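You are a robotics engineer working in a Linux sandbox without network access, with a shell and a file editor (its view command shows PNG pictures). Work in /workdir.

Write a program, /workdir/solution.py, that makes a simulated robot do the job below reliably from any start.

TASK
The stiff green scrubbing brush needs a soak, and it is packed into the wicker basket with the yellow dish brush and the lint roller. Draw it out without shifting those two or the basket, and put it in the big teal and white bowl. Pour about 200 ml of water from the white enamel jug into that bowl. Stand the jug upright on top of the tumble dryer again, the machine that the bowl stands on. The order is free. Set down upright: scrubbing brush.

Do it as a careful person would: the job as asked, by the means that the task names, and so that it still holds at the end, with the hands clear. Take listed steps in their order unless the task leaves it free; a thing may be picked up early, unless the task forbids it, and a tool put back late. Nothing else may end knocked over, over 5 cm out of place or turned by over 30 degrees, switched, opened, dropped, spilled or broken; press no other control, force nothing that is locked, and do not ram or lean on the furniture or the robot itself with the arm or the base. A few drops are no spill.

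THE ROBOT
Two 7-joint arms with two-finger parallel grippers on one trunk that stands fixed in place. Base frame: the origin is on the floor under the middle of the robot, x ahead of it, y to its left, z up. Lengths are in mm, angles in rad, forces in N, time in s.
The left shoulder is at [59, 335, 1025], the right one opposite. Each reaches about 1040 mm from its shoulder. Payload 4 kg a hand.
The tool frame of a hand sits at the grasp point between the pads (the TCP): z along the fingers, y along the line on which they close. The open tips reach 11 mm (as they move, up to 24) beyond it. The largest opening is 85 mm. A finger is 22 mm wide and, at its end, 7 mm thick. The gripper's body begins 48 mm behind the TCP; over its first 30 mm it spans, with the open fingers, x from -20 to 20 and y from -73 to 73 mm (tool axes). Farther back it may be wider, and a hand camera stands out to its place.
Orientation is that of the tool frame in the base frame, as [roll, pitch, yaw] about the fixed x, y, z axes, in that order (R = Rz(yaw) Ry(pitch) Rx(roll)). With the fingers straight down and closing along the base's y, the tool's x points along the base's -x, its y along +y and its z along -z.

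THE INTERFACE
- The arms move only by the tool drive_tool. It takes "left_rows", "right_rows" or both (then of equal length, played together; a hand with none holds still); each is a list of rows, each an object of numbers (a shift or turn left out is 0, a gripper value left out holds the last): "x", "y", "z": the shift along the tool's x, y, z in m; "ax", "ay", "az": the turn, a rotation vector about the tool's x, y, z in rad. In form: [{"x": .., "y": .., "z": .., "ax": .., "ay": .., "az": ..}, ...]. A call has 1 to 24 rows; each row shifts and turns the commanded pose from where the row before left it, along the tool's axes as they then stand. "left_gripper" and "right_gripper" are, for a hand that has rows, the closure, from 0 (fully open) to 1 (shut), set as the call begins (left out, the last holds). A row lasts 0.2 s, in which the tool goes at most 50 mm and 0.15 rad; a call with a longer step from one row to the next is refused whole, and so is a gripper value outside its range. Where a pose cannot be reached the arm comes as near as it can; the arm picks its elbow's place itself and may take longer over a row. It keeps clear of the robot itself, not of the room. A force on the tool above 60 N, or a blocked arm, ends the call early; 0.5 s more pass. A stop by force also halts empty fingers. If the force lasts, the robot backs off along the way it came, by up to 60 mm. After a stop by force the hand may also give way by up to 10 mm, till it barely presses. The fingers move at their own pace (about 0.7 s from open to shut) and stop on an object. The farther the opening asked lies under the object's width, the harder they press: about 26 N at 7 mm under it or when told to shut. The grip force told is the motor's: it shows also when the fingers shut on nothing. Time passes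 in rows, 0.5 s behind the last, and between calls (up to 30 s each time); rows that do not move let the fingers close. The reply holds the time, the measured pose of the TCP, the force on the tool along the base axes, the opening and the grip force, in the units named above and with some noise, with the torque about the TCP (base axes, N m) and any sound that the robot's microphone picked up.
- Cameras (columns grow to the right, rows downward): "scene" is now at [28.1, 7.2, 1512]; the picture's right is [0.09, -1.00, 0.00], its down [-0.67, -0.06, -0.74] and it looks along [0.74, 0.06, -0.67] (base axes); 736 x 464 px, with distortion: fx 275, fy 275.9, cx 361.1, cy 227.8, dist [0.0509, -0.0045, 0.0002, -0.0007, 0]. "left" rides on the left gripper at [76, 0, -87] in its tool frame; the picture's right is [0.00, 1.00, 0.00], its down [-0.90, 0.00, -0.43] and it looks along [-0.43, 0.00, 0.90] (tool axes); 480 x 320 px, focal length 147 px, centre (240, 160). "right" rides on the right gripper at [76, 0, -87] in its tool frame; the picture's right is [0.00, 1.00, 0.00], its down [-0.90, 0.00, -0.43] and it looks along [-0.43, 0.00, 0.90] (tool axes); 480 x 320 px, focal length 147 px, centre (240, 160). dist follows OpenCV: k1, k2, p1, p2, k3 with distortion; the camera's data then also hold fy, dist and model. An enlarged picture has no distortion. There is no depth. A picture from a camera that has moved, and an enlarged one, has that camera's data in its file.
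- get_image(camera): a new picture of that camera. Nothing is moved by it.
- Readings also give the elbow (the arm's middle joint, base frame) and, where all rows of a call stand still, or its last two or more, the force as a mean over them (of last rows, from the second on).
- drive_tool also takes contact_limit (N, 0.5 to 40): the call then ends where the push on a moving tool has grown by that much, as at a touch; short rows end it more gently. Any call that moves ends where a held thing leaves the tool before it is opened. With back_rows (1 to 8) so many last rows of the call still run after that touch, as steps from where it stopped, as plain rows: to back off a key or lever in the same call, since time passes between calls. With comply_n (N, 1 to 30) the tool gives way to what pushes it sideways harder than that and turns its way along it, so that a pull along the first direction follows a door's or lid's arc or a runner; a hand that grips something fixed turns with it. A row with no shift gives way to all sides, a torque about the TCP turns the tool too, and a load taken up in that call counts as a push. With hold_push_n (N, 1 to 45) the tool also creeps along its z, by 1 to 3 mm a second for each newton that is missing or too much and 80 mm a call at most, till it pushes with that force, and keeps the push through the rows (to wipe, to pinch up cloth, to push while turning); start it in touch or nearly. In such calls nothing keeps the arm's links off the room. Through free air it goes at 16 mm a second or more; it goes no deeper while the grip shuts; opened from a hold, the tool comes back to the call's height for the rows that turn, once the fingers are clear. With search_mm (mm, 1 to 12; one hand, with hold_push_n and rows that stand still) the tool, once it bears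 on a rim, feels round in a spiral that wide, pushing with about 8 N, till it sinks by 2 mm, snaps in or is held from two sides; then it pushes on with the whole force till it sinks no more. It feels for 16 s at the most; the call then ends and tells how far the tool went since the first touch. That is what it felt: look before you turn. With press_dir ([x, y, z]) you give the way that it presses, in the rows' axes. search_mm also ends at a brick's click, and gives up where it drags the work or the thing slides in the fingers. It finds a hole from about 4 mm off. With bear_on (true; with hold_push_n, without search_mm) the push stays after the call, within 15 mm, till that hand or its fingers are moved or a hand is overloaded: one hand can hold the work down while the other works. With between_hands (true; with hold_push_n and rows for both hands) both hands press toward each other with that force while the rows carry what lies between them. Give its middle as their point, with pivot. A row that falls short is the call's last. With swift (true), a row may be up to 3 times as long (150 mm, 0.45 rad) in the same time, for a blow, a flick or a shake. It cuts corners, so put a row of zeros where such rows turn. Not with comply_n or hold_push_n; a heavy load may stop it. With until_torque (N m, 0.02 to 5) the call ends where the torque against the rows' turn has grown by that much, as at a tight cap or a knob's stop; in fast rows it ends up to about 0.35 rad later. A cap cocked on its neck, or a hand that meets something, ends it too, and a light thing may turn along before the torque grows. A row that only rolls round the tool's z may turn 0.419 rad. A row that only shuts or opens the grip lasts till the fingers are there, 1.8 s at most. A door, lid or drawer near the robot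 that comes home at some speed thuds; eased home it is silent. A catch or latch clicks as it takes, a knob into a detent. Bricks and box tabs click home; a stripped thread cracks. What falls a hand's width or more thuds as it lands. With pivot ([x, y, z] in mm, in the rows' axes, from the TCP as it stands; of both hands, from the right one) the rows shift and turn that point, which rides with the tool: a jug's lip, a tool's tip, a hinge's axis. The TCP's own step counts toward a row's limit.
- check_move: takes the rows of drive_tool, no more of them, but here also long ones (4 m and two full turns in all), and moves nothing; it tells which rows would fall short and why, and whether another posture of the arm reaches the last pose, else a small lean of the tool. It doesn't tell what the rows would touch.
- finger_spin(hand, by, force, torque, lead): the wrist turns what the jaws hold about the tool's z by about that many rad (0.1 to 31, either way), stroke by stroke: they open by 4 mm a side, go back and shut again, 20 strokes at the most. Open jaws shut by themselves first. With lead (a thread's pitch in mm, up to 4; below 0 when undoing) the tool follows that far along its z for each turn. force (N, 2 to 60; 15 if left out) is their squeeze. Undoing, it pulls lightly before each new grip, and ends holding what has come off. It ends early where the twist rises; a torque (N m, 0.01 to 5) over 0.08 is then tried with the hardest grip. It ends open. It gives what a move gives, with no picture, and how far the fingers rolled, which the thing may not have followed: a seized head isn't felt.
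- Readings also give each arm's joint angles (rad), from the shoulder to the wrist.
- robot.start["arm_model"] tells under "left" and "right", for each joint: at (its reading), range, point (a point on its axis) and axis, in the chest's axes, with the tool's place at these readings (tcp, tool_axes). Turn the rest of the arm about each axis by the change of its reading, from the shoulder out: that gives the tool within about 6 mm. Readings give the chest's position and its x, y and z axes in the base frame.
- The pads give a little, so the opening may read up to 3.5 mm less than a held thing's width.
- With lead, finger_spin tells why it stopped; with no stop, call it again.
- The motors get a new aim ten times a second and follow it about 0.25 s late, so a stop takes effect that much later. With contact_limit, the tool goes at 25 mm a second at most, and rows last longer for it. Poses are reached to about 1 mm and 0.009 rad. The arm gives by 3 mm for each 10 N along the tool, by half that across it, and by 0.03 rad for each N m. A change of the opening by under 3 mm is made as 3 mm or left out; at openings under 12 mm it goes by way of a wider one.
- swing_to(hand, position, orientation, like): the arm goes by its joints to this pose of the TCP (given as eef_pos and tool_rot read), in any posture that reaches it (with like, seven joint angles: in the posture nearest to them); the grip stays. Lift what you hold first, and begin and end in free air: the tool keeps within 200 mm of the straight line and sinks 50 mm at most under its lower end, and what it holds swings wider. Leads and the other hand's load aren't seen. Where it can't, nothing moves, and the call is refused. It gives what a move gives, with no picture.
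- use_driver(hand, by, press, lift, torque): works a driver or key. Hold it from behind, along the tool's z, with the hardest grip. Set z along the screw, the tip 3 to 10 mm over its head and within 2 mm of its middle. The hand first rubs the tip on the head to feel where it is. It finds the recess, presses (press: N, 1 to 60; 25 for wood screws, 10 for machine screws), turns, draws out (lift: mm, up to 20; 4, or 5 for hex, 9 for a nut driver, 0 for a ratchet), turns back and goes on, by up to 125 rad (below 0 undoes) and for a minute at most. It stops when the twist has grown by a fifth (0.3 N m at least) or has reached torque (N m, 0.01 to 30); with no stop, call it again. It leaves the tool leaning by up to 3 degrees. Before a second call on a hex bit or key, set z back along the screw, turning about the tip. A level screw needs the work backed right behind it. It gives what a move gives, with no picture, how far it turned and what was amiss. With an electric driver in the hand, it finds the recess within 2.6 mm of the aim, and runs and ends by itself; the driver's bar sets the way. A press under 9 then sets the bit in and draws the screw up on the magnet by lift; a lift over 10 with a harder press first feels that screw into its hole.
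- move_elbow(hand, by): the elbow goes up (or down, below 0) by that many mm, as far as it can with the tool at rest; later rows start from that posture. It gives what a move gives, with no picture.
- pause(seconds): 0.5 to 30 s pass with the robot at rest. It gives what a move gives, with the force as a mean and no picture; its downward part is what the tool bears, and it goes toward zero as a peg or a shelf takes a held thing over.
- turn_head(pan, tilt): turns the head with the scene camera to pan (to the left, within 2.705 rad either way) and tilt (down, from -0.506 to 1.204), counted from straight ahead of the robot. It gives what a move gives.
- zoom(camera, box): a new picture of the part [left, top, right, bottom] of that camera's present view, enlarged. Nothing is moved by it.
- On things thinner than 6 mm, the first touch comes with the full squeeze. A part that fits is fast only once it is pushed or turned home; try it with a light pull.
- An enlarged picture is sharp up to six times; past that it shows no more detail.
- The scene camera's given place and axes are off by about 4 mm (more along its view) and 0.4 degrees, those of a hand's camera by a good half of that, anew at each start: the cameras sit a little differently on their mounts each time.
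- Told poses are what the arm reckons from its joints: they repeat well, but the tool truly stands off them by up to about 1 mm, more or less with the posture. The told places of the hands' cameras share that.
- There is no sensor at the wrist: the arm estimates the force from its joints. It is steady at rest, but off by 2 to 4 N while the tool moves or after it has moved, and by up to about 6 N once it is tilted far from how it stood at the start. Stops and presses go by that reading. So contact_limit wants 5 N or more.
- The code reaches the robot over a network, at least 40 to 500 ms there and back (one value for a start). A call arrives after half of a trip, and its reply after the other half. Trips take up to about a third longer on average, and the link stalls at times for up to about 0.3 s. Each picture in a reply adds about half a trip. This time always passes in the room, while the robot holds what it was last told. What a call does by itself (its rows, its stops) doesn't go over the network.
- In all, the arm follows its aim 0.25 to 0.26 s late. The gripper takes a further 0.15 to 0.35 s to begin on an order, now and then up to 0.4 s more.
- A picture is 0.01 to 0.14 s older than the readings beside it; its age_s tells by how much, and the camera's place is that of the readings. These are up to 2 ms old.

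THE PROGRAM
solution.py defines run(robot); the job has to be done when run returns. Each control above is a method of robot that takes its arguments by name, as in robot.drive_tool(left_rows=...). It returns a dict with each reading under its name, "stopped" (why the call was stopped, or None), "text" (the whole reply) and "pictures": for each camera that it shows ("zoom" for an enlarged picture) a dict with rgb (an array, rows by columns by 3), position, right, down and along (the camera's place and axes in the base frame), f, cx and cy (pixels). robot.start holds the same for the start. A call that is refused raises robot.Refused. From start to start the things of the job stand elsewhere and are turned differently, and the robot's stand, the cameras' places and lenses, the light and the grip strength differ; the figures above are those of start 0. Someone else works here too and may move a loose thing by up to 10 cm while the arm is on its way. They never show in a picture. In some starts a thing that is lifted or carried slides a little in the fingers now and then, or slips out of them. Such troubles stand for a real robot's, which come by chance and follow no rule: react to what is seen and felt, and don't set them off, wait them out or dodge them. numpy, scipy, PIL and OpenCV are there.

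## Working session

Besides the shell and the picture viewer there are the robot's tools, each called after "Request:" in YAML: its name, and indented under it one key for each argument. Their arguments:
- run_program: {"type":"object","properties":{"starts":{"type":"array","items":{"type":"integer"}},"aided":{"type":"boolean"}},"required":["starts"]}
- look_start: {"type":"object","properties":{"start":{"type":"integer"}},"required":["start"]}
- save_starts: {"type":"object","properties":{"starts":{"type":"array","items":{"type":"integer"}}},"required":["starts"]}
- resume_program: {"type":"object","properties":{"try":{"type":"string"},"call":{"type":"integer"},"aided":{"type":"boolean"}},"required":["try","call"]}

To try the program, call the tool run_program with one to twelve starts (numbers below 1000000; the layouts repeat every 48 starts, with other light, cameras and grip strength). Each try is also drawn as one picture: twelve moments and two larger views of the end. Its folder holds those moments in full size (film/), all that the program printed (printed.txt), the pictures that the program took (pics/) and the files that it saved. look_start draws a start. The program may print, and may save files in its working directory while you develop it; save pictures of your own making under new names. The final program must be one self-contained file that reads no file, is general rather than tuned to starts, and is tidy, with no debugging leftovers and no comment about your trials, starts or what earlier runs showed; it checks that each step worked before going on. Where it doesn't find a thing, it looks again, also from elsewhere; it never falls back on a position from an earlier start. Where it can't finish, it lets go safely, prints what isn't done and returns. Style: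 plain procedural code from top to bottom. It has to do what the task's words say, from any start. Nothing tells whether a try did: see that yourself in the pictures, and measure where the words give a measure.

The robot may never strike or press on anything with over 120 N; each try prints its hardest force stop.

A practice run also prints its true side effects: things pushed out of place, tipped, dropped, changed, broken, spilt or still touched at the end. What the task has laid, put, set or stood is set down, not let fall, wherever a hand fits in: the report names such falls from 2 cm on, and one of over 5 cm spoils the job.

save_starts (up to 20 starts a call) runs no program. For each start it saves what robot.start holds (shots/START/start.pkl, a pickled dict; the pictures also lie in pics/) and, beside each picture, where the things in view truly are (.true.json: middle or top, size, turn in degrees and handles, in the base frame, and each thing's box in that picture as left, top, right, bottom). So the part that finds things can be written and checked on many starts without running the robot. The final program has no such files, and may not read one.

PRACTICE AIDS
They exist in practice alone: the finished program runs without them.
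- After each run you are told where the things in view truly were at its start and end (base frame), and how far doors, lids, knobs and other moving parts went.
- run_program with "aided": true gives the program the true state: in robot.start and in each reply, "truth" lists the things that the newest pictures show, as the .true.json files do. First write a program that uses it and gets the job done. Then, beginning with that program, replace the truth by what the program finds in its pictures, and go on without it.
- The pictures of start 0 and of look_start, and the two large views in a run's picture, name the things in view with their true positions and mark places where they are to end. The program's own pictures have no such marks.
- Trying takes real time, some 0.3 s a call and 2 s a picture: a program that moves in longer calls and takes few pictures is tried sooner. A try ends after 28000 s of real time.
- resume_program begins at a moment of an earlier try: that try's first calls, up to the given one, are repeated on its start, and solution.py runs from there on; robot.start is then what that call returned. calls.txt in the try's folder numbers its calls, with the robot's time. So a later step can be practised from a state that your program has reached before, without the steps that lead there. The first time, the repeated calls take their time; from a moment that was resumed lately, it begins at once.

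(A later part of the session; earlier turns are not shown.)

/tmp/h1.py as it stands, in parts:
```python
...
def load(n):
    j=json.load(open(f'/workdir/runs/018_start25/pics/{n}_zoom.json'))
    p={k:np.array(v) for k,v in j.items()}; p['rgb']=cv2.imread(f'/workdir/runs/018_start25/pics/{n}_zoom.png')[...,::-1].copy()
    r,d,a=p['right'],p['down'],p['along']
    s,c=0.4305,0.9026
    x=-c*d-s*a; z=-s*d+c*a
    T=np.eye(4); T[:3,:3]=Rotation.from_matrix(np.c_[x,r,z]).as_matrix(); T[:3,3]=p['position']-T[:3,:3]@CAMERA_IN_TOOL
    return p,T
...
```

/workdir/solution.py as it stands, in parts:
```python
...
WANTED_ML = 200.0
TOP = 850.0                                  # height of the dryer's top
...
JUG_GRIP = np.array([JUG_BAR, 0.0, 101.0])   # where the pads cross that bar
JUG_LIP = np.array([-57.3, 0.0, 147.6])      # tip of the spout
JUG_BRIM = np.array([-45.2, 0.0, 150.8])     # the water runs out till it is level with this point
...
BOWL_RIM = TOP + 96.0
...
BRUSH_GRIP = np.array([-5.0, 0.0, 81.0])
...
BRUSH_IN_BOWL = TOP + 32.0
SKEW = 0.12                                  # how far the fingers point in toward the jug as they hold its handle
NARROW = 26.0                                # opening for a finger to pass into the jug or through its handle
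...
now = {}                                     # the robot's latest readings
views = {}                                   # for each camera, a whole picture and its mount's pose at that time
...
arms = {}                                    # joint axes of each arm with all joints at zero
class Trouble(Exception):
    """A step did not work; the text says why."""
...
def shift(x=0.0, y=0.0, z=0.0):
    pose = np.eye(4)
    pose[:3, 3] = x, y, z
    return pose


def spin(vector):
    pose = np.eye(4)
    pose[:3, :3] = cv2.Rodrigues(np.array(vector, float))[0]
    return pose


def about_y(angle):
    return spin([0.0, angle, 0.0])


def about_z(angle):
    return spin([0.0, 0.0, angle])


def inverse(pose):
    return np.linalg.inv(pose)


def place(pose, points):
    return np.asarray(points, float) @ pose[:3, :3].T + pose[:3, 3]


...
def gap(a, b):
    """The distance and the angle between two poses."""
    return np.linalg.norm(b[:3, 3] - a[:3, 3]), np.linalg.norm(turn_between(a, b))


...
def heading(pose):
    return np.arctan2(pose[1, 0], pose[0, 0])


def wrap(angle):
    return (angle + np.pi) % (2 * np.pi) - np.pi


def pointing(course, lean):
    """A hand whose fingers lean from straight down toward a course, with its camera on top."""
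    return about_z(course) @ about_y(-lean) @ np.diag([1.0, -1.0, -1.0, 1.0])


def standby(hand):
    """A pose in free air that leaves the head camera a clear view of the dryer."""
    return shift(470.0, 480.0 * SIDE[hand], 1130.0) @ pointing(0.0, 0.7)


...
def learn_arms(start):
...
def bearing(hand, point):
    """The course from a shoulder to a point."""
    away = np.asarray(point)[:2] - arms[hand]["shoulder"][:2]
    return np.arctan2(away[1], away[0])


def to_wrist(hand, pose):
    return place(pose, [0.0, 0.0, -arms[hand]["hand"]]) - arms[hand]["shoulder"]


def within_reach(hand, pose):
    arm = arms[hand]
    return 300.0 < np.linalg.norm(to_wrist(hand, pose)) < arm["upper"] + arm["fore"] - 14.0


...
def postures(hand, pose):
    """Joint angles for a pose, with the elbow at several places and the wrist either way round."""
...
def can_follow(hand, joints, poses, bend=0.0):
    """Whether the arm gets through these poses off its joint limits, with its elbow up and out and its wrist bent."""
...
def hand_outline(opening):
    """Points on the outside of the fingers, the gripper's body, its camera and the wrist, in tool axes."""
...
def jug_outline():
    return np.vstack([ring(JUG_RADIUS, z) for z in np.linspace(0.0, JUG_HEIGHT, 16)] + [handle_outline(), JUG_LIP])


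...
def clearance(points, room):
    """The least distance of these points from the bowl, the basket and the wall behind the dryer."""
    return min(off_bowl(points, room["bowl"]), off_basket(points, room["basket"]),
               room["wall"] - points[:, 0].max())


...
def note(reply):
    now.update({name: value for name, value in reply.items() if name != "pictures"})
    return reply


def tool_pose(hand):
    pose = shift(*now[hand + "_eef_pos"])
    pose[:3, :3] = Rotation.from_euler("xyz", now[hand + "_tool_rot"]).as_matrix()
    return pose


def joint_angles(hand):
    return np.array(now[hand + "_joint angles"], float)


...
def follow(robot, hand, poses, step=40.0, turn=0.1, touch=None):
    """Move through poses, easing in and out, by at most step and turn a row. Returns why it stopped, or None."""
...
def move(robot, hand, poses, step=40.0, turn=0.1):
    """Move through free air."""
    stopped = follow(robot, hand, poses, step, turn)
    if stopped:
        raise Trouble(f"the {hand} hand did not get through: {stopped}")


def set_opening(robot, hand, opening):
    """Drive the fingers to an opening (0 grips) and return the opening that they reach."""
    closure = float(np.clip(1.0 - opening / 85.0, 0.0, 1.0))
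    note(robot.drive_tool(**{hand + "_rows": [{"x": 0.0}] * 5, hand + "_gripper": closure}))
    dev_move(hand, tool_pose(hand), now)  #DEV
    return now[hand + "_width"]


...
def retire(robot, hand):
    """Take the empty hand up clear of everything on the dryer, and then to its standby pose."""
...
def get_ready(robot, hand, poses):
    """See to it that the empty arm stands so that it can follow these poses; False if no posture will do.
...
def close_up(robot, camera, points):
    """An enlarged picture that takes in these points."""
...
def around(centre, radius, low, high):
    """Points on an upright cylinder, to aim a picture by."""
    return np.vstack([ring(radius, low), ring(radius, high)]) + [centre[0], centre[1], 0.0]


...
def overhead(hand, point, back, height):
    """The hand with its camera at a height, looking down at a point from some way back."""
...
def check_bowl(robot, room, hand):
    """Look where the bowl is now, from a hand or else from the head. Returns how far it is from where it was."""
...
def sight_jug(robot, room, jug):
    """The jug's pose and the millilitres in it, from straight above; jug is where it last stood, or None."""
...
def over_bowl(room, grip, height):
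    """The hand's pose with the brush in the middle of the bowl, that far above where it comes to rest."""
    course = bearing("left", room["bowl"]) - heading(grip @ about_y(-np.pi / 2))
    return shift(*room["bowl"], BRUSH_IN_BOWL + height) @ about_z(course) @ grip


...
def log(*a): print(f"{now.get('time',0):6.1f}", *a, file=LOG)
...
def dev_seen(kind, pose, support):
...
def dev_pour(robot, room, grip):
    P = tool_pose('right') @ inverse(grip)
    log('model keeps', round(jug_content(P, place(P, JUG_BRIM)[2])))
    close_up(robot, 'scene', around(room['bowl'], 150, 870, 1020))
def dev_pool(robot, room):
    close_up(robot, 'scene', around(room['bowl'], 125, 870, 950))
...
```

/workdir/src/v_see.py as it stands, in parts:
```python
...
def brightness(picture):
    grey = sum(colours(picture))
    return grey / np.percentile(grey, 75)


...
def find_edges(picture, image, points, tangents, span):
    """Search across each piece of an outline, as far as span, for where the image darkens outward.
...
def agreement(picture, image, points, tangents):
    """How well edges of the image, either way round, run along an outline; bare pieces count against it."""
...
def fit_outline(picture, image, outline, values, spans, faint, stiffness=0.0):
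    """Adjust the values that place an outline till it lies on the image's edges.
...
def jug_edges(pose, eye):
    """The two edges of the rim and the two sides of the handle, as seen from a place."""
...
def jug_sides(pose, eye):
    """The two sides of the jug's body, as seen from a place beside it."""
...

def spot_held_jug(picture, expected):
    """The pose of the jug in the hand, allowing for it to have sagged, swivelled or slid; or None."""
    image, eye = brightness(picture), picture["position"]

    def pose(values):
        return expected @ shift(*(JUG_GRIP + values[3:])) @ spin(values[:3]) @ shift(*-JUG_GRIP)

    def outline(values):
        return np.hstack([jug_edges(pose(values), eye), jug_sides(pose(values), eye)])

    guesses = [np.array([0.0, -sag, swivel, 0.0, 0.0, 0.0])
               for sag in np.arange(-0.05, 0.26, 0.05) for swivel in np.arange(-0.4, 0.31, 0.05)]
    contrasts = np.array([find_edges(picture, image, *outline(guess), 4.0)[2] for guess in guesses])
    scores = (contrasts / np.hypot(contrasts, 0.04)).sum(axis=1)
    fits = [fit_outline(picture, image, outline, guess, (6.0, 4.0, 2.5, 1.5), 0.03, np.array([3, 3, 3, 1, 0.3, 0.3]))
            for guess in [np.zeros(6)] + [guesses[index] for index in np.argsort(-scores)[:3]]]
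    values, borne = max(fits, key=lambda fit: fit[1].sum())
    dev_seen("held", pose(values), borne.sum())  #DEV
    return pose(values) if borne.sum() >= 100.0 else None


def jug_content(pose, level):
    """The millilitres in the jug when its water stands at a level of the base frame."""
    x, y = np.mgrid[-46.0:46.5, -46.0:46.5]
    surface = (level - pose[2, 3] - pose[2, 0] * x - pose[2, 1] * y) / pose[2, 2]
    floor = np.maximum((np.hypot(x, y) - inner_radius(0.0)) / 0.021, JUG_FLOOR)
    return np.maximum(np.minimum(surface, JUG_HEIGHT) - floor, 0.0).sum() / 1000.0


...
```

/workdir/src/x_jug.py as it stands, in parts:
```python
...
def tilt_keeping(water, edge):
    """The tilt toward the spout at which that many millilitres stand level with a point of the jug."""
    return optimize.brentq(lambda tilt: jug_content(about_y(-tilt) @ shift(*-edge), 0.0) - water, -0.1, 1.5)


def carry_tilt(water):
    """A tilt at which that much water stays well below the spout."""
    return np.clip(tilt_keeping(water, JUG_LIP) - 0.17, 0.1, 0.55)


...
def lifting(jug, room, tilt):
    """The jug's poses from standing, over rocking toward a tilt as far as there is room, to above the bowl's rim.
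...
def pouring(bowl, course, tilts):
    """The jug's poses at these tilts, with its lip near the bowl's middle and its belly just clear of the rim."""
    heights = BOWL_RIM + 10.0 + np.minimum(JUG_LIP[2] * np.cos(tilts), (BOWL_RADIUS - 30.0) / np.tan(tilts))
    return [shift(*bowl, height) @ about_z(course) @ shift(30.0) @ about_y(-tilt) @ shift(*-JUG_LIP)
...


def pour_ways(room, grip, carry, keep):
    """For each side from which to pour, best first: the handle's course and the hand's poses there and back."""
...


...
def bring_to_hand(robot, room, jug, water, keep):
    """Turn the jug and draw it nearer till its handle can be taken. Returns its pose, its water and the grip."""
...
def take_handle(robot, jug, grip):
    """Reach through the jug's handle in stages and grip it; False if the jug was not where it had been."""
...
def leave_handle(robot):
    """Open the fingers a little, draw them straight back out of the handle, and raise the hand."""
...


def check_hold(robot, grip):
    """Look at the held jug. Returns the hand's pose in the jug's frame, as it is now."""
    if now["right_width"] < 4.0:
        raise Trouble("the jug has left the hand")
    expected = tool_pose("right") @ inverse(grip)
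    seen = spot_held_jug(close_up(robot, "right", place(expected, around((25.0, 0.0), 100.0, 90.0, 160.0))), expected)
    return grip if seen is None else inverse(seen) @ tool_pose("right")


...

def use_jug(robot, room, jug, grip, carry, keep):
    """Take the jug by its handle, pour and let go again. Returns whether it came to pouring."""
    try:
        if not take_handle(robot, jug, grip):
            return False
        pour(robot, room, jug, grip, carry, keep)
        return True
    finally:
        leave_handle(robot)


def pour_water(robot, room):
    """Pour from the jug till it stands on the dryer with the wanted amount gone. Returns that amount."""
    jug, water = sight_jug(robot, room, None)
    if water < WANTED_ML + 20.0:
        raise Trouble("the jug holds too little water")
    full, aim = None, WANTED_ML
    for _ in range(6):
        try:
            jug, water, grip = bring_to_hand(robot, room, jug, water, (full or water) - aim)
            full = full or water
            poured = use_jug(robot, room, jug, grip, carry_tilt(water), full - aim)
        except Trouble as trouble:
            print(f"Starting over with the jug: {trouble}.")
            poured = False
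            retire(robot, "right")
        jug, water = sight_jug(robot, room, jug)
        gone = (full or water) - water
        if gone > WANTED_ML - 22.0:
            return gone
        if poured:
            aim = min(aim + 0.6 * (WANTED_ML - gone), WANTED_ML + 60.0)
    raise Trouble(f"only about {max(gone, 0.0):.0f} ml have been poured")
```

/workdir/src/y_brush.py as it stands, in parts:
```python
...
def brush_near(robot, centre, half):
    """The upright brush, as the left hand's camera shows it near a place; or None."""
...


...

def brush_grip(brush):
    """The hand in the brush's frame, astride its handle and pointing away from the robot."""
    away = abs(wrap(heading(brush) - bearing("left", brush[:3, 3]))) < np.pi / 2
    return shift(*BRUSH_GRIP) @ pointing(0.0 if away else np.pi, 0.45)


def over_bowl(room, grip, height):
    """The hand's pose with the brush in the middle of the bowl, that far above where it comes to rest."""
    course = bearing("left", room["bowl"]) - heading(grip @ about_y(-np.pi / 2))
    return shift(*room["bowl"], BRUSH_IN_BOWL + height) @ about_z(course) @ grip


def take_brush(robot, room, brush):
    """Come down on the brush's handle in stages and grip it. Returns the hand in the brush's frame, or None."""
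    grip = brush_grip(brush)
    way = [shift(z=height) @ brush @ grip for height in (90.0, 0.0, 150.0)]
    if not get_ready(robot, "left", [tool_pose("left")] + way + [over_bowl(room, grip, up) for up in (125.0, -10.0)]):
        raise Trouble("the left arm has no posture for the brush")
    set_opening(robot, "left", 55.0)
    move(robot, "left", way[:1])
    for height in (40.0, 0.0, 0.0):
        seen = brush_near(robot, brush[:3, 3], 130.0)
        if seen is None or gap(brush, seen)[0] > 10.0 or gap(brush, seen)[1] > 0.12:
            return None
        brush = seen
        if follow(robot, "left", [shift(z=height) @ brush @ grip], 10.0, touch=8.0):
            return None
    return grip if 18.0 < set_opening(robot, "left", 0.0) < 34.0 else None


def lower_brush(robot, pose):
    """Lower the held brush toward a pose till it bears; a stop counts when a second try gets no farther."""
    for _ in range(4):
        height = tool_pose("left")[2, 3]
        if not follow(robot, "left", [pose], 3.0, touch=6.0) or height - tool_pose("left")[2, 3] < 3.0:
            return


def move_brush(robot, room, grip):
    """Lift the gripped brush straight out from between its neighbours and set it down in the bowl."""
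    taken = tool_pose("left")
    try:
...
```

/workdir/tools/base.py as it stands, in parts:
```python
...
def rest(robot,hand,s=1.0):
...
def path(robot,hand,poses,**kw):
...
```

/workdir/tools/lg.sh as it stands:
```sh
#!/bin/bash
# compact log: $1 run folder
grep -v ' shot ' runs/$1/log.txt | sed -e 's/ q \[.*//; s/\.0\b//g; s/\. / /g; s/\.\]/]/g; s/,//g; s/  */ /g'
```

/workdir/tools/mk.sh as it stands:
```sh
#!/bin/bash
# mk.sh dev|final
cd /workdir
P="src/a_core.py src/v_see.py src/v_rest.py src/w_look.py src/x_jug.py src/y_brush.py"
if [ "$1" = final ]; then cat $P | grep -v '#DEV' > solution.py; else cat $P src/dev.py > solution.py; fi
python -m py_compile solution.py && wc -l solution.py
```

View /tmp/m.png

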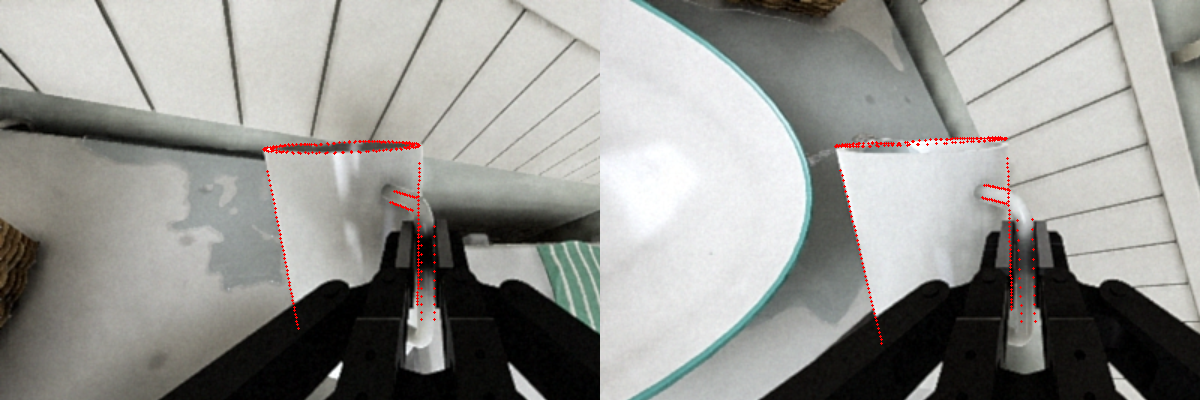

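```bash
cd /workdir && cp -r src /tmp/src_018 && python - <<'E'
p='src/v_see.py'; s=open(p).read()
a=s.index('def spot_held_jug'); b=s.index('def jug_content')
s=s[:a]+'''def spot_held_jug(picture, expected):
    """The pose of the jug in the hand, allowing for it to have sagged, rolled, swivelled or slid; or None."""
    image, eye = brightness(picture), picture["position"]

    def pose(values):
        turned = spin([values[0], values[1], 0.0]) @ about_z(values[2])
        return expected @ shift(*(JUG_GRIP + values[3:])) @ turned @ shift(*-JUG_GRIP)

    def outline(values):
        return np.hstack([jug_edges(pose(values), eye), jug_sides(pose(values), eye)])

    def likeliest(guesses):
        contrasts = np.array([find_edges(picture, image, *outline(guess), 4.0)[2] for guess in guesses])
        return guesses[np.argsort(-(contrasts / np.hypot(contrasts, 0.04)).sum(axis=1))[:4]]

    near = np.array([(0.0, -sag, swivel, 0.0, 0.0, 0.0)
                     for sag in np.arange(-0.05, 0.26, 0.05) for swivel in np.arange(-0.4, 0.31, 0.05)])
    far = np.array([(-roll, 0.0, swivel, 0.0, slide, -0.8 * slide) for roll in np.arange(-0.3, 1.05, 0.1)
                    for swivel in np.arange(-1.3, 0.35, 0.1) for slide in (0.0, 8.0, 15.0)])
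    fits = [fit_outline(picture, image, outline, guess, (6.0, 4.0, 2.5, 1.5), 0.03, np.array([3, 3, 3, 1, 0.3, 0.3]))
            for guess in (np.zeros(6), *likeliest(near), *likeliest(far))]
    scores = [borne.sum() + agreement(picture, image, *outline(values)) for values, borne in fits]
    best = pose(fits[np.argmax(scores)][0])
    dev_seen("held", best, max(scores))  #DEV
    return best if max(scores) >= 150.0 else None


'''+s[b:]
open(p,'w').write(s)
E
tools/mk.sh dev; cat > /tmp/h2.py <<'E'
import sys, glob, pickle, os, cv2, numpy as np
os.chdir('/tmp'); sys.path.insert(0,'/workdir'); sys.path.insert(0,'/tmp')
import solution as S
from solution import *
from h1 import load, grip
got=[]
S.dev_seen=lambda k,p,s: got.append((p,s))
half=int(sys.argv[1])
if half==0:
  for n in ('070','073','075','079','081','083','090'):
    p,T=load(n); spot_held_jug(p,T@inverse(grip)); P,s=got[-1]
    print(n,round(s),place(P,[14,0,75]),round(np.degrees(heading(P))),round(np.degrees(np.arccos(P[2,2]))))
for d in sorted(glob.glob('/workdir/runs/01[679]*'))[half::2]:
    row=[]
    for f in sorted(glob.glob(d+'/shot_*checkholdr.pkl')):
        s=pickle.load(open(f,'rb')); p=dict(s['pic']); p['rgb']=cv2.imdecode(p.pop('png'),1)
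        S.now.update(s['now']); T=tool_pose('right'); t=s['truth']['enamel watering jug']
        spot_held_jug(p,T@inverse(grip)); P,sc=got[-1]
        row.append((sc,np.linalg.norm(place(P,[14,0,75])-t['centre']),np.degrees(np.arccos(P[2,2]))-t['tilt'],np.degrees(gap(inverse(P)@T,grip)[1])))
    r=np.array(row); print(d[-12:],len(r),'min score',r[:,0].min().round(),'err',r[:,1].max().round(1),'tilt err',r[:,2].round(1),'turn',r[:,3].max().round())
E
(python /tmp/h2.py 0 > /tmp/o0 & python /tmp/h2.py 1 > /tmp/o1; wait); cat /tmp/o0 /tmp/o1
```

```text
1296 solution.py
070 234 [ 844.2 -152.5  969.8] -100 29
073 178 [ 843.  -183.7 1038.4] -165 53
075 111 [ 701.  -192.1 1071.8] -49 65
079 174 [ 774.6 -211.4 1014.1] -122 62
081 205 [ 760.3 -208.9 1027.5] -146 71
083 183 [ 754.4 -207.2 1032.4] -154 73
090 190 [ 850.9 -198.   945.9] -144 46
s/016_start1 7 min score 238.0 err 1.7 tilt err [ 0.  -0.4 -0.2 -0.4  0.  -0.4 -0.8] turn 10.0
/016_start14 7 min score 244.0 err 1.9 tilt err [-0.6 -0.5 -0.2 -0.1 -0.9 -0.1 -0.5] turn 4.0
s/016_start7 7 min score 241.0 err 1.4 tilt err [-0.3 -0.3 -0.5  0.   0.   0.  -0.3] turn 3.0
s/016_start9 7 min score 204.0 err 2.9 tilt err [-0.6 -0.8 -0.4 -0.7 -0.5 -0.2 -0.8] turn 5.0
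/017_start50 7 min score 217.0 err 1.7 tilt err [-0.4  0.1 -0.2  0.   0.1  0.3 -0.6] turn 8.0
/017_start52 7 min score 239.0 err 1.6 tilt err [-0.6 -0.3 -0.2 -0.1  0.  -0.3 -0.2] turn 3.0
/017_start54 7 min score 236.0 err 1.7 tilt err [ 0.1 -0.3 -0.2 -0.4 -0.6 -0.7 -0.2] turn 4.0
/017_start59 7 min score 253.0 err 2.0 tilt err [-0.3 -0.6 -0.5  0.1 -0.1 -0.4 -0.2] turn 3.0
/017_start66 7 min score 199.0 err 1.6 tilt err [-0.  -0.5 -0.6 -0.4 -0.6 -0.5 -0.7] turn 4.0
/016_start12 7 min score 227.0 err 2.8 tilt err [-0.4 -0.5 -0.4  0.  -0.6 -0.6  0.1] turn 4.0
/016_start17 7 min score 245.0 err 1.9 tilt err [-0.8 -0.4 -0.4 -0.6 -0.2 -0.7 -1.1] turn 6.0
s/016_start8 7 min score 187.0 err 2.3 tilt err [-0.7 -0.5  0.  -0.4 -0.6 -0.8 -0.3] turn 4.0
/017_start48 7 min score 304.0 err 1.7 tilt err [ 0.2  0.2 -0.1 -0.3 -0.5 -0.6 -0.1] turn 10.0
/017_start51 7 min score 229.0 err 2.0 tilt err [ 0.5 -0.1  0.4  0.   0.2  0.1 -0.1] turn 8.0
/017_start53 7 min score 232.0 err 2.9 tilt err [ 0.1 -0.1 -0.7 -0.4  0.2 -0.8 -0.2] turn 3.0
/017_start58 7 min score 236.0 err 3.0 tilt err [-0.7 -0.3 -0.4 -0.7  0.2 -0.2  0. ] turn 3.0
/017_start61 7 min score 201.0 err 1.6 tilt err [-0.4 -0.6 -0.5 -0.5 -0.7  0.  -0.3] turn 4.0
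/019_start25 7 min score 208.0 err 2.3 tilt err [-0.6  0.4 -0.6 -0.7  0.1 -0.3  0.1] turn 4.0
```

```bash
cd /workdir && python - <<'E'
p='src/v_see.py'; s=open(p).read()
a=s.index('    def likeliest(guesses)'); b=s.index('def jug_content')
s=s[:a]+'''    near = np.array([(0.0, -sag, swivel, 0.0, 0.0, 0.0)
                     for sag in np.arange(-0.05, 0.26, 0.05) for swivel in np.arange(-0.4, 0.31, 0.05)])
    far = np.array([(-roll, 0.0, swivel, 0.0, slide, -0.8 * slide) for roll in np.arange(-0.3, 1.05, 0.07)
                    for swivel in np.arange(-1.3, 0.35, 0.07) for slide in (0.0, 8.0, 15.0)])
    for guesses, count in ((near, 4), (far, 12)):
        contrasts = np.array([find_edges(picture, image, *outline(guess), 4.0)[2] for guess in guesses])
        likeliest = guesses[np.argsort(-(contrasts / np.hypot(contrasts, 0.04)).sum(axis=1))[:count]]
        fits = [fit_outline(picture, image, outline, guess, (6.0, 4.0, 2.5, 1.5), 0.03, np.r_[3, 3, 3, 1, 0.3, 0.3])
                for guess in (np.zeros(6), *likeliest)]
        scores = [borne.sum() + agreement(picture, image, *outline(values)) for values, borne in fits]
        dev_seen("held", pose(fits[np.argmax(scores)][0]), max(scores))  #DEV
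        if max(scores) >= 150.0:
            return pose(fits[np.argmax(scores)][0])
    return None


'''+s[b:]
open(p,'w').write(s)

p='src/x_jug.py'; s=open(p).read()
a=s.index('def check_hold'); b=s.index('def use_jug')
s=s[:a]+'''def spot_hold(robot, grip, taken):
    """The hand's pose in the frame of the held jug, looked for near the last hold and the one first taken; or None."""
    for guess, radius in ((grip, 100.0), (taken, 130.0)):
        expected = tool_pose("right") @ inverse(guess)
        picture = close_up(robot, "right", place(expected, around((25.0, 0.0), radius, 90.0, 160.0)))
        seen = spot_held_jug(picture, expected)
        if seen is not None:
            return inverse(seen) @ tool_pose("right")
    return None


def has_turned(grip, taken):
    return gap(grip, taken)[1] > 0.35


def carry_jug(robot, poses, grip, taken, step, turn):
    """Move the held jug through poses, make sure that it is still held about as it was taken, and return that hold."""
    move(robot, "right", [pose @ grip for pose in poses], step, turn)
    grip = spot_hold(robot, grip, taken) if now["right_width"] >= 4.0 else None
    if grip is None or has_turned(grip, taken):
        raise Trouble("the jug has slipped in the fingers")
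    return grip


def righting(held, tilt):
    """The held jug's poses as it is raised above the bowl's rim and tilted back about its lip."""
    tilts = np.linspace(np.arccos(held[2, 2]), tilt, 5)
    course = np.arctan2(-held[0, 1], held[1, 1])
    poses = [shift(*place(held, JUG_LIP)) @ about_z(course) @ about_y(-angle) @ shift(*-JUG_LIP) for angle in tilts]
    return [shift(z=max(BOWL_RIM + 15.0 - place(pose, jug_outline())[:, 2].min(), 0.0)) @ pose for pose in poses]


def landing(spot, room, grip, taken):
    """The hand's poses as it lowers the jug onto the front edge of its foot and rocks it upright.

    A jug that has turned in the fingers would bring the wrist too low, so it is left to turn back in them."""
    way = [pose @ grip for pose in lifting(spot, room, 0.24)[::-1]]
    if has_turned(grip, taken):
        way[3:] = [shift(*pose[:3, 3] - way[2][:3, 3]) @ way[2] for pose in way[3:]]
    return way


def landing_spot(jug, room, grip, taken, first):
    """The jug's old pose, or the nearest one where it and the hand have room and which the arm gets to."""
    spots = [shift(x, y) @ jug for y in np.arange(0.0, 121.0, 20.0) for x in (0.0, 20.0, -20.0, 40.0)]
    spots = [spot for spot in spots if clearance(place(spot, jug_outline()), room) > 4.0] or [jug]
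    for spot in [spot @ about_z(turn) for spot in spots[:6] for turn in (0.0, -0.2, 0.2, -0.4, 0.4, -0.6, 0.6)]:
        way = landing(spot, room, grip, taken)
        way.append(way[-1] @ shift(z=-55.0))
        if all(within_reach("right", pose) and clearance(place(pose, hand_outline(NARROW)), room) > 0.0
               for pose in way) and can_follow("right", joint_angles("right"), first + way):
            return spot
    return spots[0]


def stand_jug(robot, room, jug, grip, taken, carry):
    """Stand the held jug back on the dryer, however it now lies in the fingers."""
    seen = spot_hold(robot, grip, taken)
    for _ in range(2):
        grip = grip if seen is None else seen
        first = [pose @ grip for pose in righting(tool_pose("right") @ inverse(grip), carry)]
        spot = landing_spot(jug, room, grip, taken, first)
        follow(robot, "right", first + landing(spot, room, grip, taken)[:2], 20.0, 0.05)
        seen = spot_hold(robot, grip, taken)
        if seen is None or not has_turned(seen, grip):
            break
    follow(robot, "right", landing(spot, room, grip if seen is None else seen, taken)[2:], 4.0, 0.04)


def pour(robot, room, jug, taken, carry, keep):
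    """Lift the gripped jug, tilt it over the bowl till it keeps that many millilitres, and stand it back.

    Returns whether it came to tilting over the bowl."""
    way, grip, tilt = lifting(jug, room, carry), taken, carry
    try:
        grip = carry_jug(robot, way[1:-1], grip, taken, 8.0, 0.05)
        grip = carry_jug(robot, way[-1:], grip, taken, 15.0, 0.05)
        for _ in range(4):
            course = next((course for course, poses in pour_ways(room, grip, carry, keep)
                           if can_follow("right", joint_angles("right"), poses)), None)
            if course is None:
                raise Trouble("the arm cannot tilt the jug over the bowl")
            grip = carry_jug(robot, pouring(room["bowl"], course, [carry]), grip, taken, 20.0, 0.05)
            if check_bowl(robot, room, "scene") < 12.0:
                break
        else:
            raise Trouble("the bowl does not stay in its place")
        last = tilt_keeping(keep, JUG_BRIM)
        for aim, turn in ((last - 0.25, 0.04), (last - 0.05, 0.015), (last, 0.008)):
            poses, tilt = pouring(room["bowl"], course, np.linspace(tilt, aim, 6))[1:], aim
            grip = carry_jug(robot, poses, grip, taken, 20.0, turn)
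        note(robot.pause(seconds=3.0))
        dev_pour(robot, room, grip)  #DEV
        grip = carry_jug(robot, pouring(room["bowl"], course, np.linspace(last, carry, 10))[1:], grip, taken, 20.0, 0.05)
    except Trouble as trouble:
        print(f"Standing the jug back: {trouble}.")
    finally:
        if now["right_width"] >= 4.0:
            stand_jug(robot, room, jug, grip, taken, carry)
    return tilt != carry


'''+s[b:]
a=s.index('def use_jug')
s=s[:a]+'''def use_jug(robot, room, jug, grip, carry, keep):
    """Take the jug by its handle, pour and let go again. Returns whether it came to pouring."""
    try:
        return take_handle(robot, jug, grip) and pour(robot, room, jug, grip, carry, keep)
    finally:
        leave_handle(robot)


def pour_water(robot, room):
    """Pour from the jug till it stands on the dryer and the bowl has the wanted amount. Returns that amount."""
    jug, water = sight_jug(robot, room, None)
    in_bowl, more = 0.0, 0.0
    for _ in range(6):
        share = WANTED_ML - in_bowl + more
        if water < share + 20.0:
            break
        try:
            jug, water, grip = bring_to_hand(robot, room, jug, water, water - share)
            poured = use_jug(robot, room, jug, grip, carry_tilt(water), water - share)
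        except Trouble as trouble:
            print(f"Starting over with the jug: {trouble}.")
            poured = False
            retire(robot, "right")
        before = water
        jug, water = sight_jug(robot, room, jug)
        if poured:
            in_bowl += before - water
            more = min(more + 0.6 * (WANTED_ML - in_bowl), 15.0)
        elif before - water > 15.0:
            print(f"Gone wrong: about {before - water:.0f} ml were spilt.")
        if in_bowl > WANTED_ML - 22.0:
            return in_bowl
    raise Trouble(f"only about {max(in_bowl, 0.0):.0f} ml are in the bowl")
'''
open(p,'w').write(s)
E
tools/mk.sh dev && cat >> solution.py <<'E'

def run(robot):
    import glob
    note(robot.start); 
    st=pickle.load(open('/workdir/shots/25/start.pkl','rb')) if False else None
    learn_arms(ARM)
    r=robot.get_image(camera='right'); views['right']=r['pictures']['right'], tool_pose('right')
    r=robot.get_image(camera='scene'); views['scene']=r['pictures']['scene'], np.eye(4)
    room={'bowl':np.array([648.,-86.]),'basket':shift(750,166,TOP),'wall':1020.}
    jug=shift(835,-188,TOP)@about_z(np.radians(-101))@shift(-14)
    taken=shift(*JUG_GRIP) @ pointing(np.pi / 2 + SKEW, 1.0) @ shift(z=-8.0)
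    stand_jug(robot,room,jug,taken,taken,0.5)
    dev_pool(robot, room)
    leave_handle(robot)
    dev_pool(robot, room)
    print(sight_jug(robot,room,jug))
E
ls shots 2>/dev/null | head -3; ls start0; python - <<'E'
import glob,pickle
f=sorted(glob.glob('/workdir/**/start.pkl',recursive=True)); print(f[:3],len(f))
s=pickle.load(open(f[0],'rb'))
arm={k:s[k] for k in ('chest position','chest axes','arm_model')}
import json
open('/workdir/solution.py','a').write('\nARM='+json.dumps(arm,default=lambda a:a.tolist())+'\n')
E
```

```text
1340 solution.py
0
1
10
pics
['/workdir/shots/0/start.pkl', '/workdir/shots/1/start.pkl', '/workdir/shots/10/start.pkl'] 20
```

```bash
cd /workdir && sed -i 's/            more = min(more + 0.6 \* (WANTED_ML - in_bowl), 15.0)/            more += min(0.6 * (WANTED_ML - in_bowl), 15.0)/' src/x_jug.py && sed -n '/^def run(robot):$/,$p' solution.py | awk '/^def run/{n++} n==2' > /tmp/resume_tail.py && wc -l /tmp/resume_tail.py
```

```text
17 /tmp/resume_tail.py
```

Request:
resume_program:
  try: "018_start25"
  call: 53
  aided: true

```text
start 25: the program crashed; ended at 150 s after 0 calls; force stops 0; side effects: watering jug tipped; spilled 55 ml or g; watering jug is still touched; something was spilt; picture: runs/023_start25/film.png
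truly, at the start (base frame, mm): scrubbing brush middle [747.0, 166.0, 900.0], turned 0.0 degrees; teal mixing bowl middle [648.0, -86.0, 898.0], turned 0.0 degrees; enamel watering jug middle [836.0, -162.0, 925.0], turned 96.0 degrees; tumble dryer top top [745.0, 30.0, 850.0], turned -90.0 degrees; dish brush middle [750.0, 226.0, 878.0], turned 0.0 degrees; lint roller middle [750.0, 102.0, 884.0], turned 0.0 degrees; tumble dryer water tank middle [528.0, 218.0, 768.0], slid to 0.0 (shut 0.0, open 200.0); tumble dryer program dial middle [446.0, 35.0, 776.0], turned to 0.0 degrees (shut 0.0, open 315.0); wicker basket middle [750.0, 166.0, 915.0], turned 0.0 degrees
truly, at the end (base frame, mm): scrubbing brush middle [747.0, 166.0, 900.0], turned 0.0 degrees; teal mixing bowl middle [648.0, -86.0, 898.0], turned 0.0 degrees; enamel watering jug middle [844.0, -187.0, 1039.0], turned -165.0 degrees; tumble dryer top top [745.0, 30.0, 850.0], turned -90.0 degrees; dish brush middle [750.0, 226.0, 878.0], turned 0.0 degrees; lint roller middle [750.0, 102.0, 884.0], turned 0.0 degrees; clothes peg middle [886.0, -155.0, 1387.0], turned 0.0 degrees; clothes peg middle [886.0, -74.0, 1387.0], turned 0.0 degrees; clothes peg middle [941.0, -114.0, 1387.0], turned 0.0 degrees; clothes peg middle [941.0, -33.0, 1387.0], turned 0.0 degrees; clothes peg middle [886.0, 8.0, 1387.0], turned 0.0 degrees; tumble dryer cord middle [1007.0, 104.0, 1018.0]; washing machine power button middle [474.0, 520.0, 760.0], slid to -0.0 (shut 0.0, open 2.0); washing machine start button middle [474.0, 415.0, 760.0], slid to -0.0 (shut 0.0, open 2.0); clothes peg middle [941.0, 48.0, 1387.0], turned 0.0 degrees; tumble dryer plug middle [1024.0, 110.0, 1250.0], turned -90.0 degrees
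truly, parts that move: tumble dryer water tank slides from 0 (shut) to 200 (open) mm: 0 at the start, 0 to 0 on the way, 0 at the end; tumble dryer program dial turns from 0 (shut) to 315 (open) degrees: 0 at the start, 0 to 0 on the way, 0 at the end; washing machine power button slides from 0 (shut) to 2 (open) mm: -0 at the start, -0 to -0 on the way, -0 at the end; washing machine start button slides from 0 (shut) to 2 (open) mm: -0 at the start, -0 to -0 on the way, -0 at the end
   ARM={"chest position": [-0.1, 0.0, 1024.9], "chest axes": [[1.0, -0.0002, 0.0], [0.0002, 1.0, 0.0], [0.0, 0.0, 1.0]], "arm_model": {"left": {"at": [-0.26494, 0.42481, 0.57352, 1.00985, -0.23003, 1.76313, -2.38988], "range": [[-3.05433, 3.05433], [-2.19911, 2.19911], [-3.05433, 3.05433], [0.03491, 2.53073], [-3.05433, 3.05433], [-2.04204, 2.04204], [-3.05433, 3.05433]], "point": [[60.0, 330.0, -128.4], [58.6, 335.2, 0.0], [140.6, 364.0, 191.7], [228.7, 382.4, 381.9], [382.6, 517.8, 420.4], [458.6, 588.7, 440.7], [458.8, 588.6, 273.3]], "axis": [[0.0, 0.0, -1.0], [-0.2618, 0.9651, 0.0], [0.3978, 0.1079, 0.9111], [-0.697, 0.6813, 0.2236], [0.7168, 0.6704, 0.1916], [-0.6831, 0.7304, -0.0001], [0.0003, 0.0002, -1.0]], "slides": [false, false, false, false, false, false, false], "tcp": [458.9, 588.6, 131.2], "tool_axes": [[-1.0, -0.0002, -0.0003], [-0.0002, 1.0, 0.0002], [0.0003, 0.0002, -1.0]]}, "right": {"at": [2.07624, -0.48049, 1.23168, 1.52193, 0.46094, 1.76819, 2.35602], "range": [[-3.05433, 3.05433], [-2.19911, 2.19911], [-3.05433, 3.05433], [0.03491, 2.53073], [-3.05433, 3.05433], [-2.04204, 2.04204], [-3.05433, 3.05433]], "point": [[60.0, -330.0, -128.4], [64.7, -327.4, 0.0], [117.4, -409.4, 186.6], [160.0, -490.8, 375.9], [299.9, -342.5, 419.7], [373.1, -268.9, 440.6], [373.1, -268.7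, 273.1]], "axis": [[0.0, 0.0, 1.0], [-0.8749, -0.4842, 0.0], [-0.2238, 0.4044, -0.8868], [-0.696, 0.5706, 0.4359], [-0.6924, -0.6941, -0.1969], [-0.7079, 0.7063, -0.0003], [-0.0008, -0.0004, 1.0]], "slides": [false, false, false, false, false, false, false], "tcp": [373.2, -268.6, 131.1], "tool_axes": [[-1.0, -0.0009, -0.0008], [-0.0009, 1.0, 0.0004], [0.0008, 0.0004, -1.0]]}}}
                                                                                                                                                                                                                                                                                                                                                                                                                                                                                                                                                                                                                                                                                                                                                                  ^^^^^
NameError: name 'false' is not defined. Did you mean: 'False'?
```

```bash
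cd /workdir && sed -i 's/false/False/g' /tmp/resume_tail.py && tools/mk.sh dev && cat /tmp/resume_tail.py >> solution.py && python -m py_compile solution.py
```

```text
1340 solution.py
```

Request:
resume_program:
  try: "018_start25"
  call: 53
  aided: true

```text
start 25: the program ran to its end; ended at 200 s after 20 calls; force stops 0; side effects: spilled 55 ml or g; something was spilt; picture: runs/024_start25/film.png
truly, at the start (base frame, mm): scrubbing brush middle [747.0, 166.0, 900.0], turned 0.0 degrees; teal mixing bowl middle [648.0, -86.0, 898.0], turned 0.0 degrees; enamel watering jug middle [836.0, -162.0, 925.0], turned 96.0 degrees; tumble dryer top top [745.0, 30.0, 850.0], turned -90.0 degrees; dish brush middle [750.0, 226.0, 878.0], turned 0.0 degrees; lint roller middle [750.0, 102.0, 884.0], turned 0.0 degrees; tumble dryer water tank middle [528.0, 218.0, 768.0], slid to 0.0 (shut 0.0, open 200.0); tumble dryer program dial middle [446.0, 35.0, 776.0], turned to 0.0 degrees (shut 0.0, open 315.0); wicker basket middle [750.0, 166.0, 915.0], turned 0.0 degrees
truly, at the end (base frame, mm): scrubbing brush middle [747.0, 166.0, 900.0], turned 0.0 degrees; teal mixing bowl middle [648.0, -86.0, 898.0], turned 0.0 degrees; enamel watering jug middle [833.0, -193.0, 925.0], turned -104.0 degrees; tumble dryer top top [745.0, 30.0, 850.0], turned -90.0 degrees; dish brush middle [750.0, 226.0, 878.0], turned 0.0 degrees; lint roller middle [750.0, 102.0, 884.0], turned 0.0 degrees; clothes peg middle [886.0, -155.0, 1387.0], turned 0.0 degrees; clothes peg middle [886.0, -74.0, 1387.0], turned 0.0 degrees; clothes peg middle [941.0, -114.0, 1387.0], turned 0.0 degrees; washing machine power button middle [474.0, 520.0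, 760.0], slid to -0.0 (shut 0.0, open 2.0); washing machine start button middle [474.0, 415.0, 760.0], slid to -0.0 (shut 0.0, open 2.0); clothes peg middle [886.0, 8.0, 1387.0], turned 0.0 degrees; clothes peg middle [941.0, -33.0, 1387.0], turned 0.0 degrees; orange hand towel middle [669.0, 668.0, 853.0], its own corners [[515.0, 883.0, 853.0], [517.0, 479.0, 854.0], [810.0, 464.0, 859.0], [810.0, 867.0, 857.0]], 100% lying open; tumble dryer cord middle [1007.0, 104.0, 1018.0]; washing machine program dial middle [466.0, 675.0, 776.0], turned to 0.0 degrees (shut 0.0, open 315.0)
truly, parts that move: tumble dryer water tank slides from 0 (shut) to 200 (open) mm: 0 at the start, 0 to 0 on the way, 0 at the end; tumble dryer program dial turns from 0 (shut) to 315 (open) degrees: 0 at the start, 0 to 0 on the way, 0 at the end; washing machine power button slides from 0 (shut) to 2 (open) mm: -0 at the start, -0 to -0 on the way, -0 at the end; washing machine start button slides from 0 (shut) to 2 (open) mm: -0 at the start, -0 to -0 on the way, -0 at the end; washing machine program dial turns from 0 (shut) to 315 (open) degrees: 0 at the start, 0 to 0 on the way, 0 at the end; tumble dryer start button slides from 0 (shut) to 2 (open) mm: -0 at the start, -0 to -0 on the way, -0 at the end; tumble dryer power button slides from 0 (shut) to 2 (open) mm: -0 at the start, -0 to -0 on the way, -0 at the end; chest freezer lid turns from 0 (shut) to 80 (open) degrees: -0 at the start, -0 to -0 on the way, -0 at the end
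(array([[  -0.2,    1. ,    0. ,  835.9],
       [  -1. ,   -0.2,    0. , -179.4],
       [   0. ,    0. ,    1. ,  850. ],
       [   0. ,    0. ,    0. ,    1. ]]), np.float64(525.0663331181156))
```

```bash
cd /workdir && tools/lg.sh 024_start25 | cut -c1-170 | head -30
```

```text
 149.9 seen held [ 837 -142 1052] y-108 t25.1 sup 64.59 TRUE [843 -187 1040] y-165 t51 slip [ -2.6 1.8 -10.1] [-0.2 2.3 -0.3]
 149.9 seen held [ 848 -186 1034] y-164 t50.3 sup 173.43 TRUE [843 -187 1040] y-165 t51 slip [ -2.6 5.6 -11.3] [-37.5 -20.7 -44.8]
 159.1 stand_jug r [ 795 -211 1115] err 1.3 0.007 F [-0.4 2 -6.4] w 8.9 44.6
 164.3 stand_jug r [ 815 -242 1013] err 1.4 0.002 F [-1 2 -5.5] w 8.9 45.4
 164.3 seen held [ 838 -179 957] y-103 t20.9 sup 215.83 TRUE [835 -183 958] y-104 t23 slip [ 1 2.2 -8.8] [-43.4 -26.3 -45.5]
 170 stand_jug r [ 809 -269 960] err 7.7 0.049 F [-0.6 0.2 11] w 9.2 45
 171.6 stand_jug r [ 811 -270 959] err 7.1 0.012 F [1 -1.9 17.5] w 9.9 45.5
 174.7 leave_handle r [ 809 -265 945] err 0 0.000 F [0 1.7 1.7] w 22.1 0
 177 leave_handle r [ 772 -305 941] err 0.8 0.001 F [-0.1 1.3 2.2] w 22.1 0
 178.4 leave_handle r [ 771 -304 1011] err 0.7 0.002 F [-1.1 0.7 2] w 22.1 0.2
 180.2 retire r [ 751 -306 1060] err 0.4 0.002 F [0.1 0.8 2.1] w 22.1 0
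 183.8 retire r [ 470 -480 1129] err 1.2 0.003 F [-0.1 1.4 1.2] w 22.1 0
 192.7 get_ready r [ 470 -480 1130] err 0.5 0.004 F [-0.5 0.8 1.2] w 22.1 0.1
 196.3 hover r [ 752 -192 1090] err 0.3 0.006 F [-0.9 -0.3 0.7] w 22.1 0.1
 199 hover r [ 752 -191 1090] err 0 0.000 F [-2.1 1 1.1] w 84.8 0.1
 199 camera error right [ 0.1 0.7 -2.2]
 199 seen jug [ 833 -193 925] y-104 t0 sup 87.99 TRUE [833 -193 925] y-104 t0 
 199 water 525 support 47
 199 wall 1028
```

```bash
cd /workdir && tools/mk.sh dev >/dev/null && cat > /tmp/b1.py <<'E'
import sys, os, pickle, numpy as np
os.chdir('/tmp'); sys.path.insert(0,'/workdir')
import solution as S
from solution import *
learn_arms(pickle.load(open('/workdir/shots/0/start.pkl','rb')))
print({k:arms['left'][k] for k in ('upper','fore','hand','shoulder')})
room={'bowl':np.array([666.,-200.])}
brush=shift(747,121,858)
for lean in (0.45,0.6,0.75,0.9):
    grip=shift(*BRUSH_GRIP)@pointing(0,lean)
    for up in (125,-10):
        p=over_bowl(room,grip,up); print(lean,up,np.linalg.norm(to_wrist('left',p)).round(),within_reach('left',p))
    way=[shift(z=h)@brush@grip for h in (90,0,150)]+[over_bowl(room,grip,u) for u in (125,-10)]
    look=overhead('left',brush[:3,3],60,1190)
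    print([can_follow('left',j,[look]+way) for j in postures('left',standby('left'))])
E
python /tmp/b1.py; grep -h "truly, at the start" -r runs/*/printed.txt 2>/dev/null | head -1 | cut -c1-100; python - <<'E'
import glob,json
for f in sorted(glob.glob('/workdir/shots/*/pics/*scene*.true.json')):
    t=json.load(open(f)); t=t if isinstance(t,list) else t.get('things',t)
    d={x['name']:x.get('centre') for x in t}
    print(f.split('/')[3],d.get('teal mixing bowl'),d.get('scrubbing brush'),end=' | ')
E
```

```text
{'upper': np.float64(420.7097582734807), 'fore': np.float64(314.3699377201592), 'hand': np.float64(309.5000580812814), 'shoulder': array([  60. ,  335.4, 1024.9])}
0.45 125 751.0 False
0.45 -10 700.0 True
[False, False, False, False, False, False, False, False, False, False]
0.6 125 705.0 True
0.6 -10 655.0 True
[False, False, True, False, False, False, True, True, False, False]
0.75 125 660.0 True
0.75 -10 612.0 True
[False, False, True, False, False, False, True, True, False, False]
0.9 125 617.0 True
0.9 -10 574.0 True
[False, False, True, False, False, False, True, True, False, False]
0 [617.0, -179.0, 898.0] [797.0, 143.0, 900.0] | 1 [649.0, -113.0, 898.0] [731.0, 180.0, 900.0] | 10 [630.0, -116.0, 898.0] [747.0, 220.0, 900.0] | 11 [615.0, -65.0, 898.0] [697.0, 276.0, 900.0] | 12 [566.0, -178.0, 898.0] [697.0, 204.0, 900.0] | 13 [571.0, -188.0, 898.0] [747.0, 136.0, 900.0] | 14 [622.0, -150.0, 898.0] [715.0, 130.0, 900.0] | 15 [657.0, -160.0, 898.0] [797.0, 121.0, 900.0] | 16 [577.0, -115.0, 898.0] [747.0, 237.0, 900.0] | 17 [608.0, -105.0, 898.0] [717.0, 180.0, 900.0] | 18 [602.0, -103.0, 898.0] [696.0, 180.0, 900.0] | 19 [619.0, -96.0, 898.0] [797.0, 198.0, 900.0] | 2 [641.0, -111.0, 898.0] [747.0, 188.0, 900.0] | 3 [510.0, -197.0, 898.0] [618.0, 80.0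, 900.0] | 4 [594.0, -90.0, 898.0] [721.0, 180.0, 900.0] | 5 [601.0, -73.0, 898.0] [765.0, 180.0, 900.0] | 6 [536.0, -160.0, 898.0] [697.0, 235.0, 900.0] | 7 [553.0, -171.0, 898.0] [705.0, 130.0, 900.0] | 8 [624.0, -167.0, 898.0] [747.0, 200.0, 900.0] | 9 [564.0, -150.0, 898.0] [747.0, 213.0, 900.0] | 
```

```bash
cd /workdir && python - <<'E'
p='src/y_brush.py'; s=open(p).read()
a=s.index('def brush_grip'); b=s.index('def lower_brush')
s=s[:a]+'''def over_bowl(room, grip, height):
    """The hand's pose with the brush in the middle of the bowl, that far above where it comes to rest."""
    course = bearing("left", room["bowl"]) - heading(grip @ about_y(-np.pi / 2))
    return shift(*room["bowl"], BRUSH_IN_BOWL + height) @ about_z(course) @ grip


def ready_brush_grip(robot, room, brush):
    """The hand in the brush's frame, astride its handle and as steep as the arm's way to the bowl allows."""
    away = abs(wrap(heading(brush) - bearing("left", brush[:3, 3]))) < np.pi / 2
    for lean in (0.45, 0.6, 0.75, 0.9):
        grip = shift(*BRUSH_GRIP) @ pointing(0.0 if away else np.pi, lean)
        way = [shift(z=height) @ brush @ grip for height in (90.0, 0.0, 150.0)]
        way += [over_bowl(room, grip, height) for height in (125.0, -10.0)]
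        if all(within_reach("left", pose) for pose in way) and get_ready(robot, "left", [tool_pose("left")] + way):
            log("brush lean", lean)  #DEV
            return grip
    raise Trouble("the left arm has no posture for the brush")


def take_brush(robot, room, brush):
    """Come down on the brush's handle in stages and grip it. Returns the hand in the brush's frame, or None."""
    grip = ready_brush_grip(robot, room, brush)
    set_opening(robot, "left", 55.0)
    move(robot, "left", [shift(z=90.0) @ brush @ grip])
    for height in (40.0, 0.0, 0.0):
        seen = brush_near(robot, brush[:3, 3], 130.0)
        if seen is None or gap(brush, seen)[0] > 10.0 or gap(brush, seen)[1] > 0.12:
            return None
        brush = seen
        if follow(robot, "left", [shift(z=height) @ brush @ grip], 10.0, touch=8.0):
            return None
    return grip if 18.0 < set_opening(robot, "left", 0.0) < 34.0 else None


'''+s[b:]
open(p,'w').write(s)
E
tools/mk.sh dev; cat > /tmp/b2.py <<'E'
import sys, os, pickle, numpy as np, collections
os.chdir('/tmp'); sys.path.insert(0,'/workdir')
import solution as S
from solution import *
learn_arms(pickle.load(open('/workdir/shots/0/start.pkl','rb')))
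rng=np.random.default_rng(int(sys.argv[1])); C=collections.Counter()
P=postures('left',standby('left'))
def ready(poses):
    return any(can_follow('left',j,poses,b) for b in (0.2,0.0) for j in P)
for k in range(70):
    room={'bowl':np.array([rng.uniform(480,730),rng.uniform(-270,10)])}
    brush=shift(rng.uniform(570,860),rng.uniform(60,300),858)@about_z(rng.uniform(-.15,.15))
    if k%5==0: brush=shift(*room['bowl'],882)@about_z(bearing('left',room['bowl'])+rng.uniform(-.4,.4))
    try: look=overhead('left',brush[:3,3],60,1190)
    except Trouble: print('no look',brush[:3,3]); continue
    if not ready([look]): print('no look posture',brush[:3,3]); continue
    for lean in (0.45,0.6,0.75,0.9):
        grip=shift(*BRUSH_GRIP)@pointing(0,lean)
        way=[shift(z=h)@brush@grip for h in (90,0,150)]+[over_bowl(room,grip,u) for u in (125,-10)]
        if all(within_reach('left',p) for p in way) and ready([look]+way): C[lean]+=1; break
    else: print('FAIL',room,brush[:3,3])
    try:
        if not ready([overhead('left',np.r_[room['bowl'],882],60,1190)]): print('no bowl look posture',room)
    except Trouble: print('no bowl look',room)
print(C)
E
(python /tmp/b2.py 0 > /tmp/o0 & python /tmp/b2.py 1 > /tmp/o1; wait); cat /tmp/o0 /tmp/o1
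```

```text
1344 solution.py
FAIL {'bowl': array([ 503.2, -107.9])} [ 503.2 -107.9  882. ]
Counter({0.45: 45, 0.6: 17, 0.75: 5, 0.9: 2})
Counter({0.45: 49, 0.6: 14, 0.75: 7})
```

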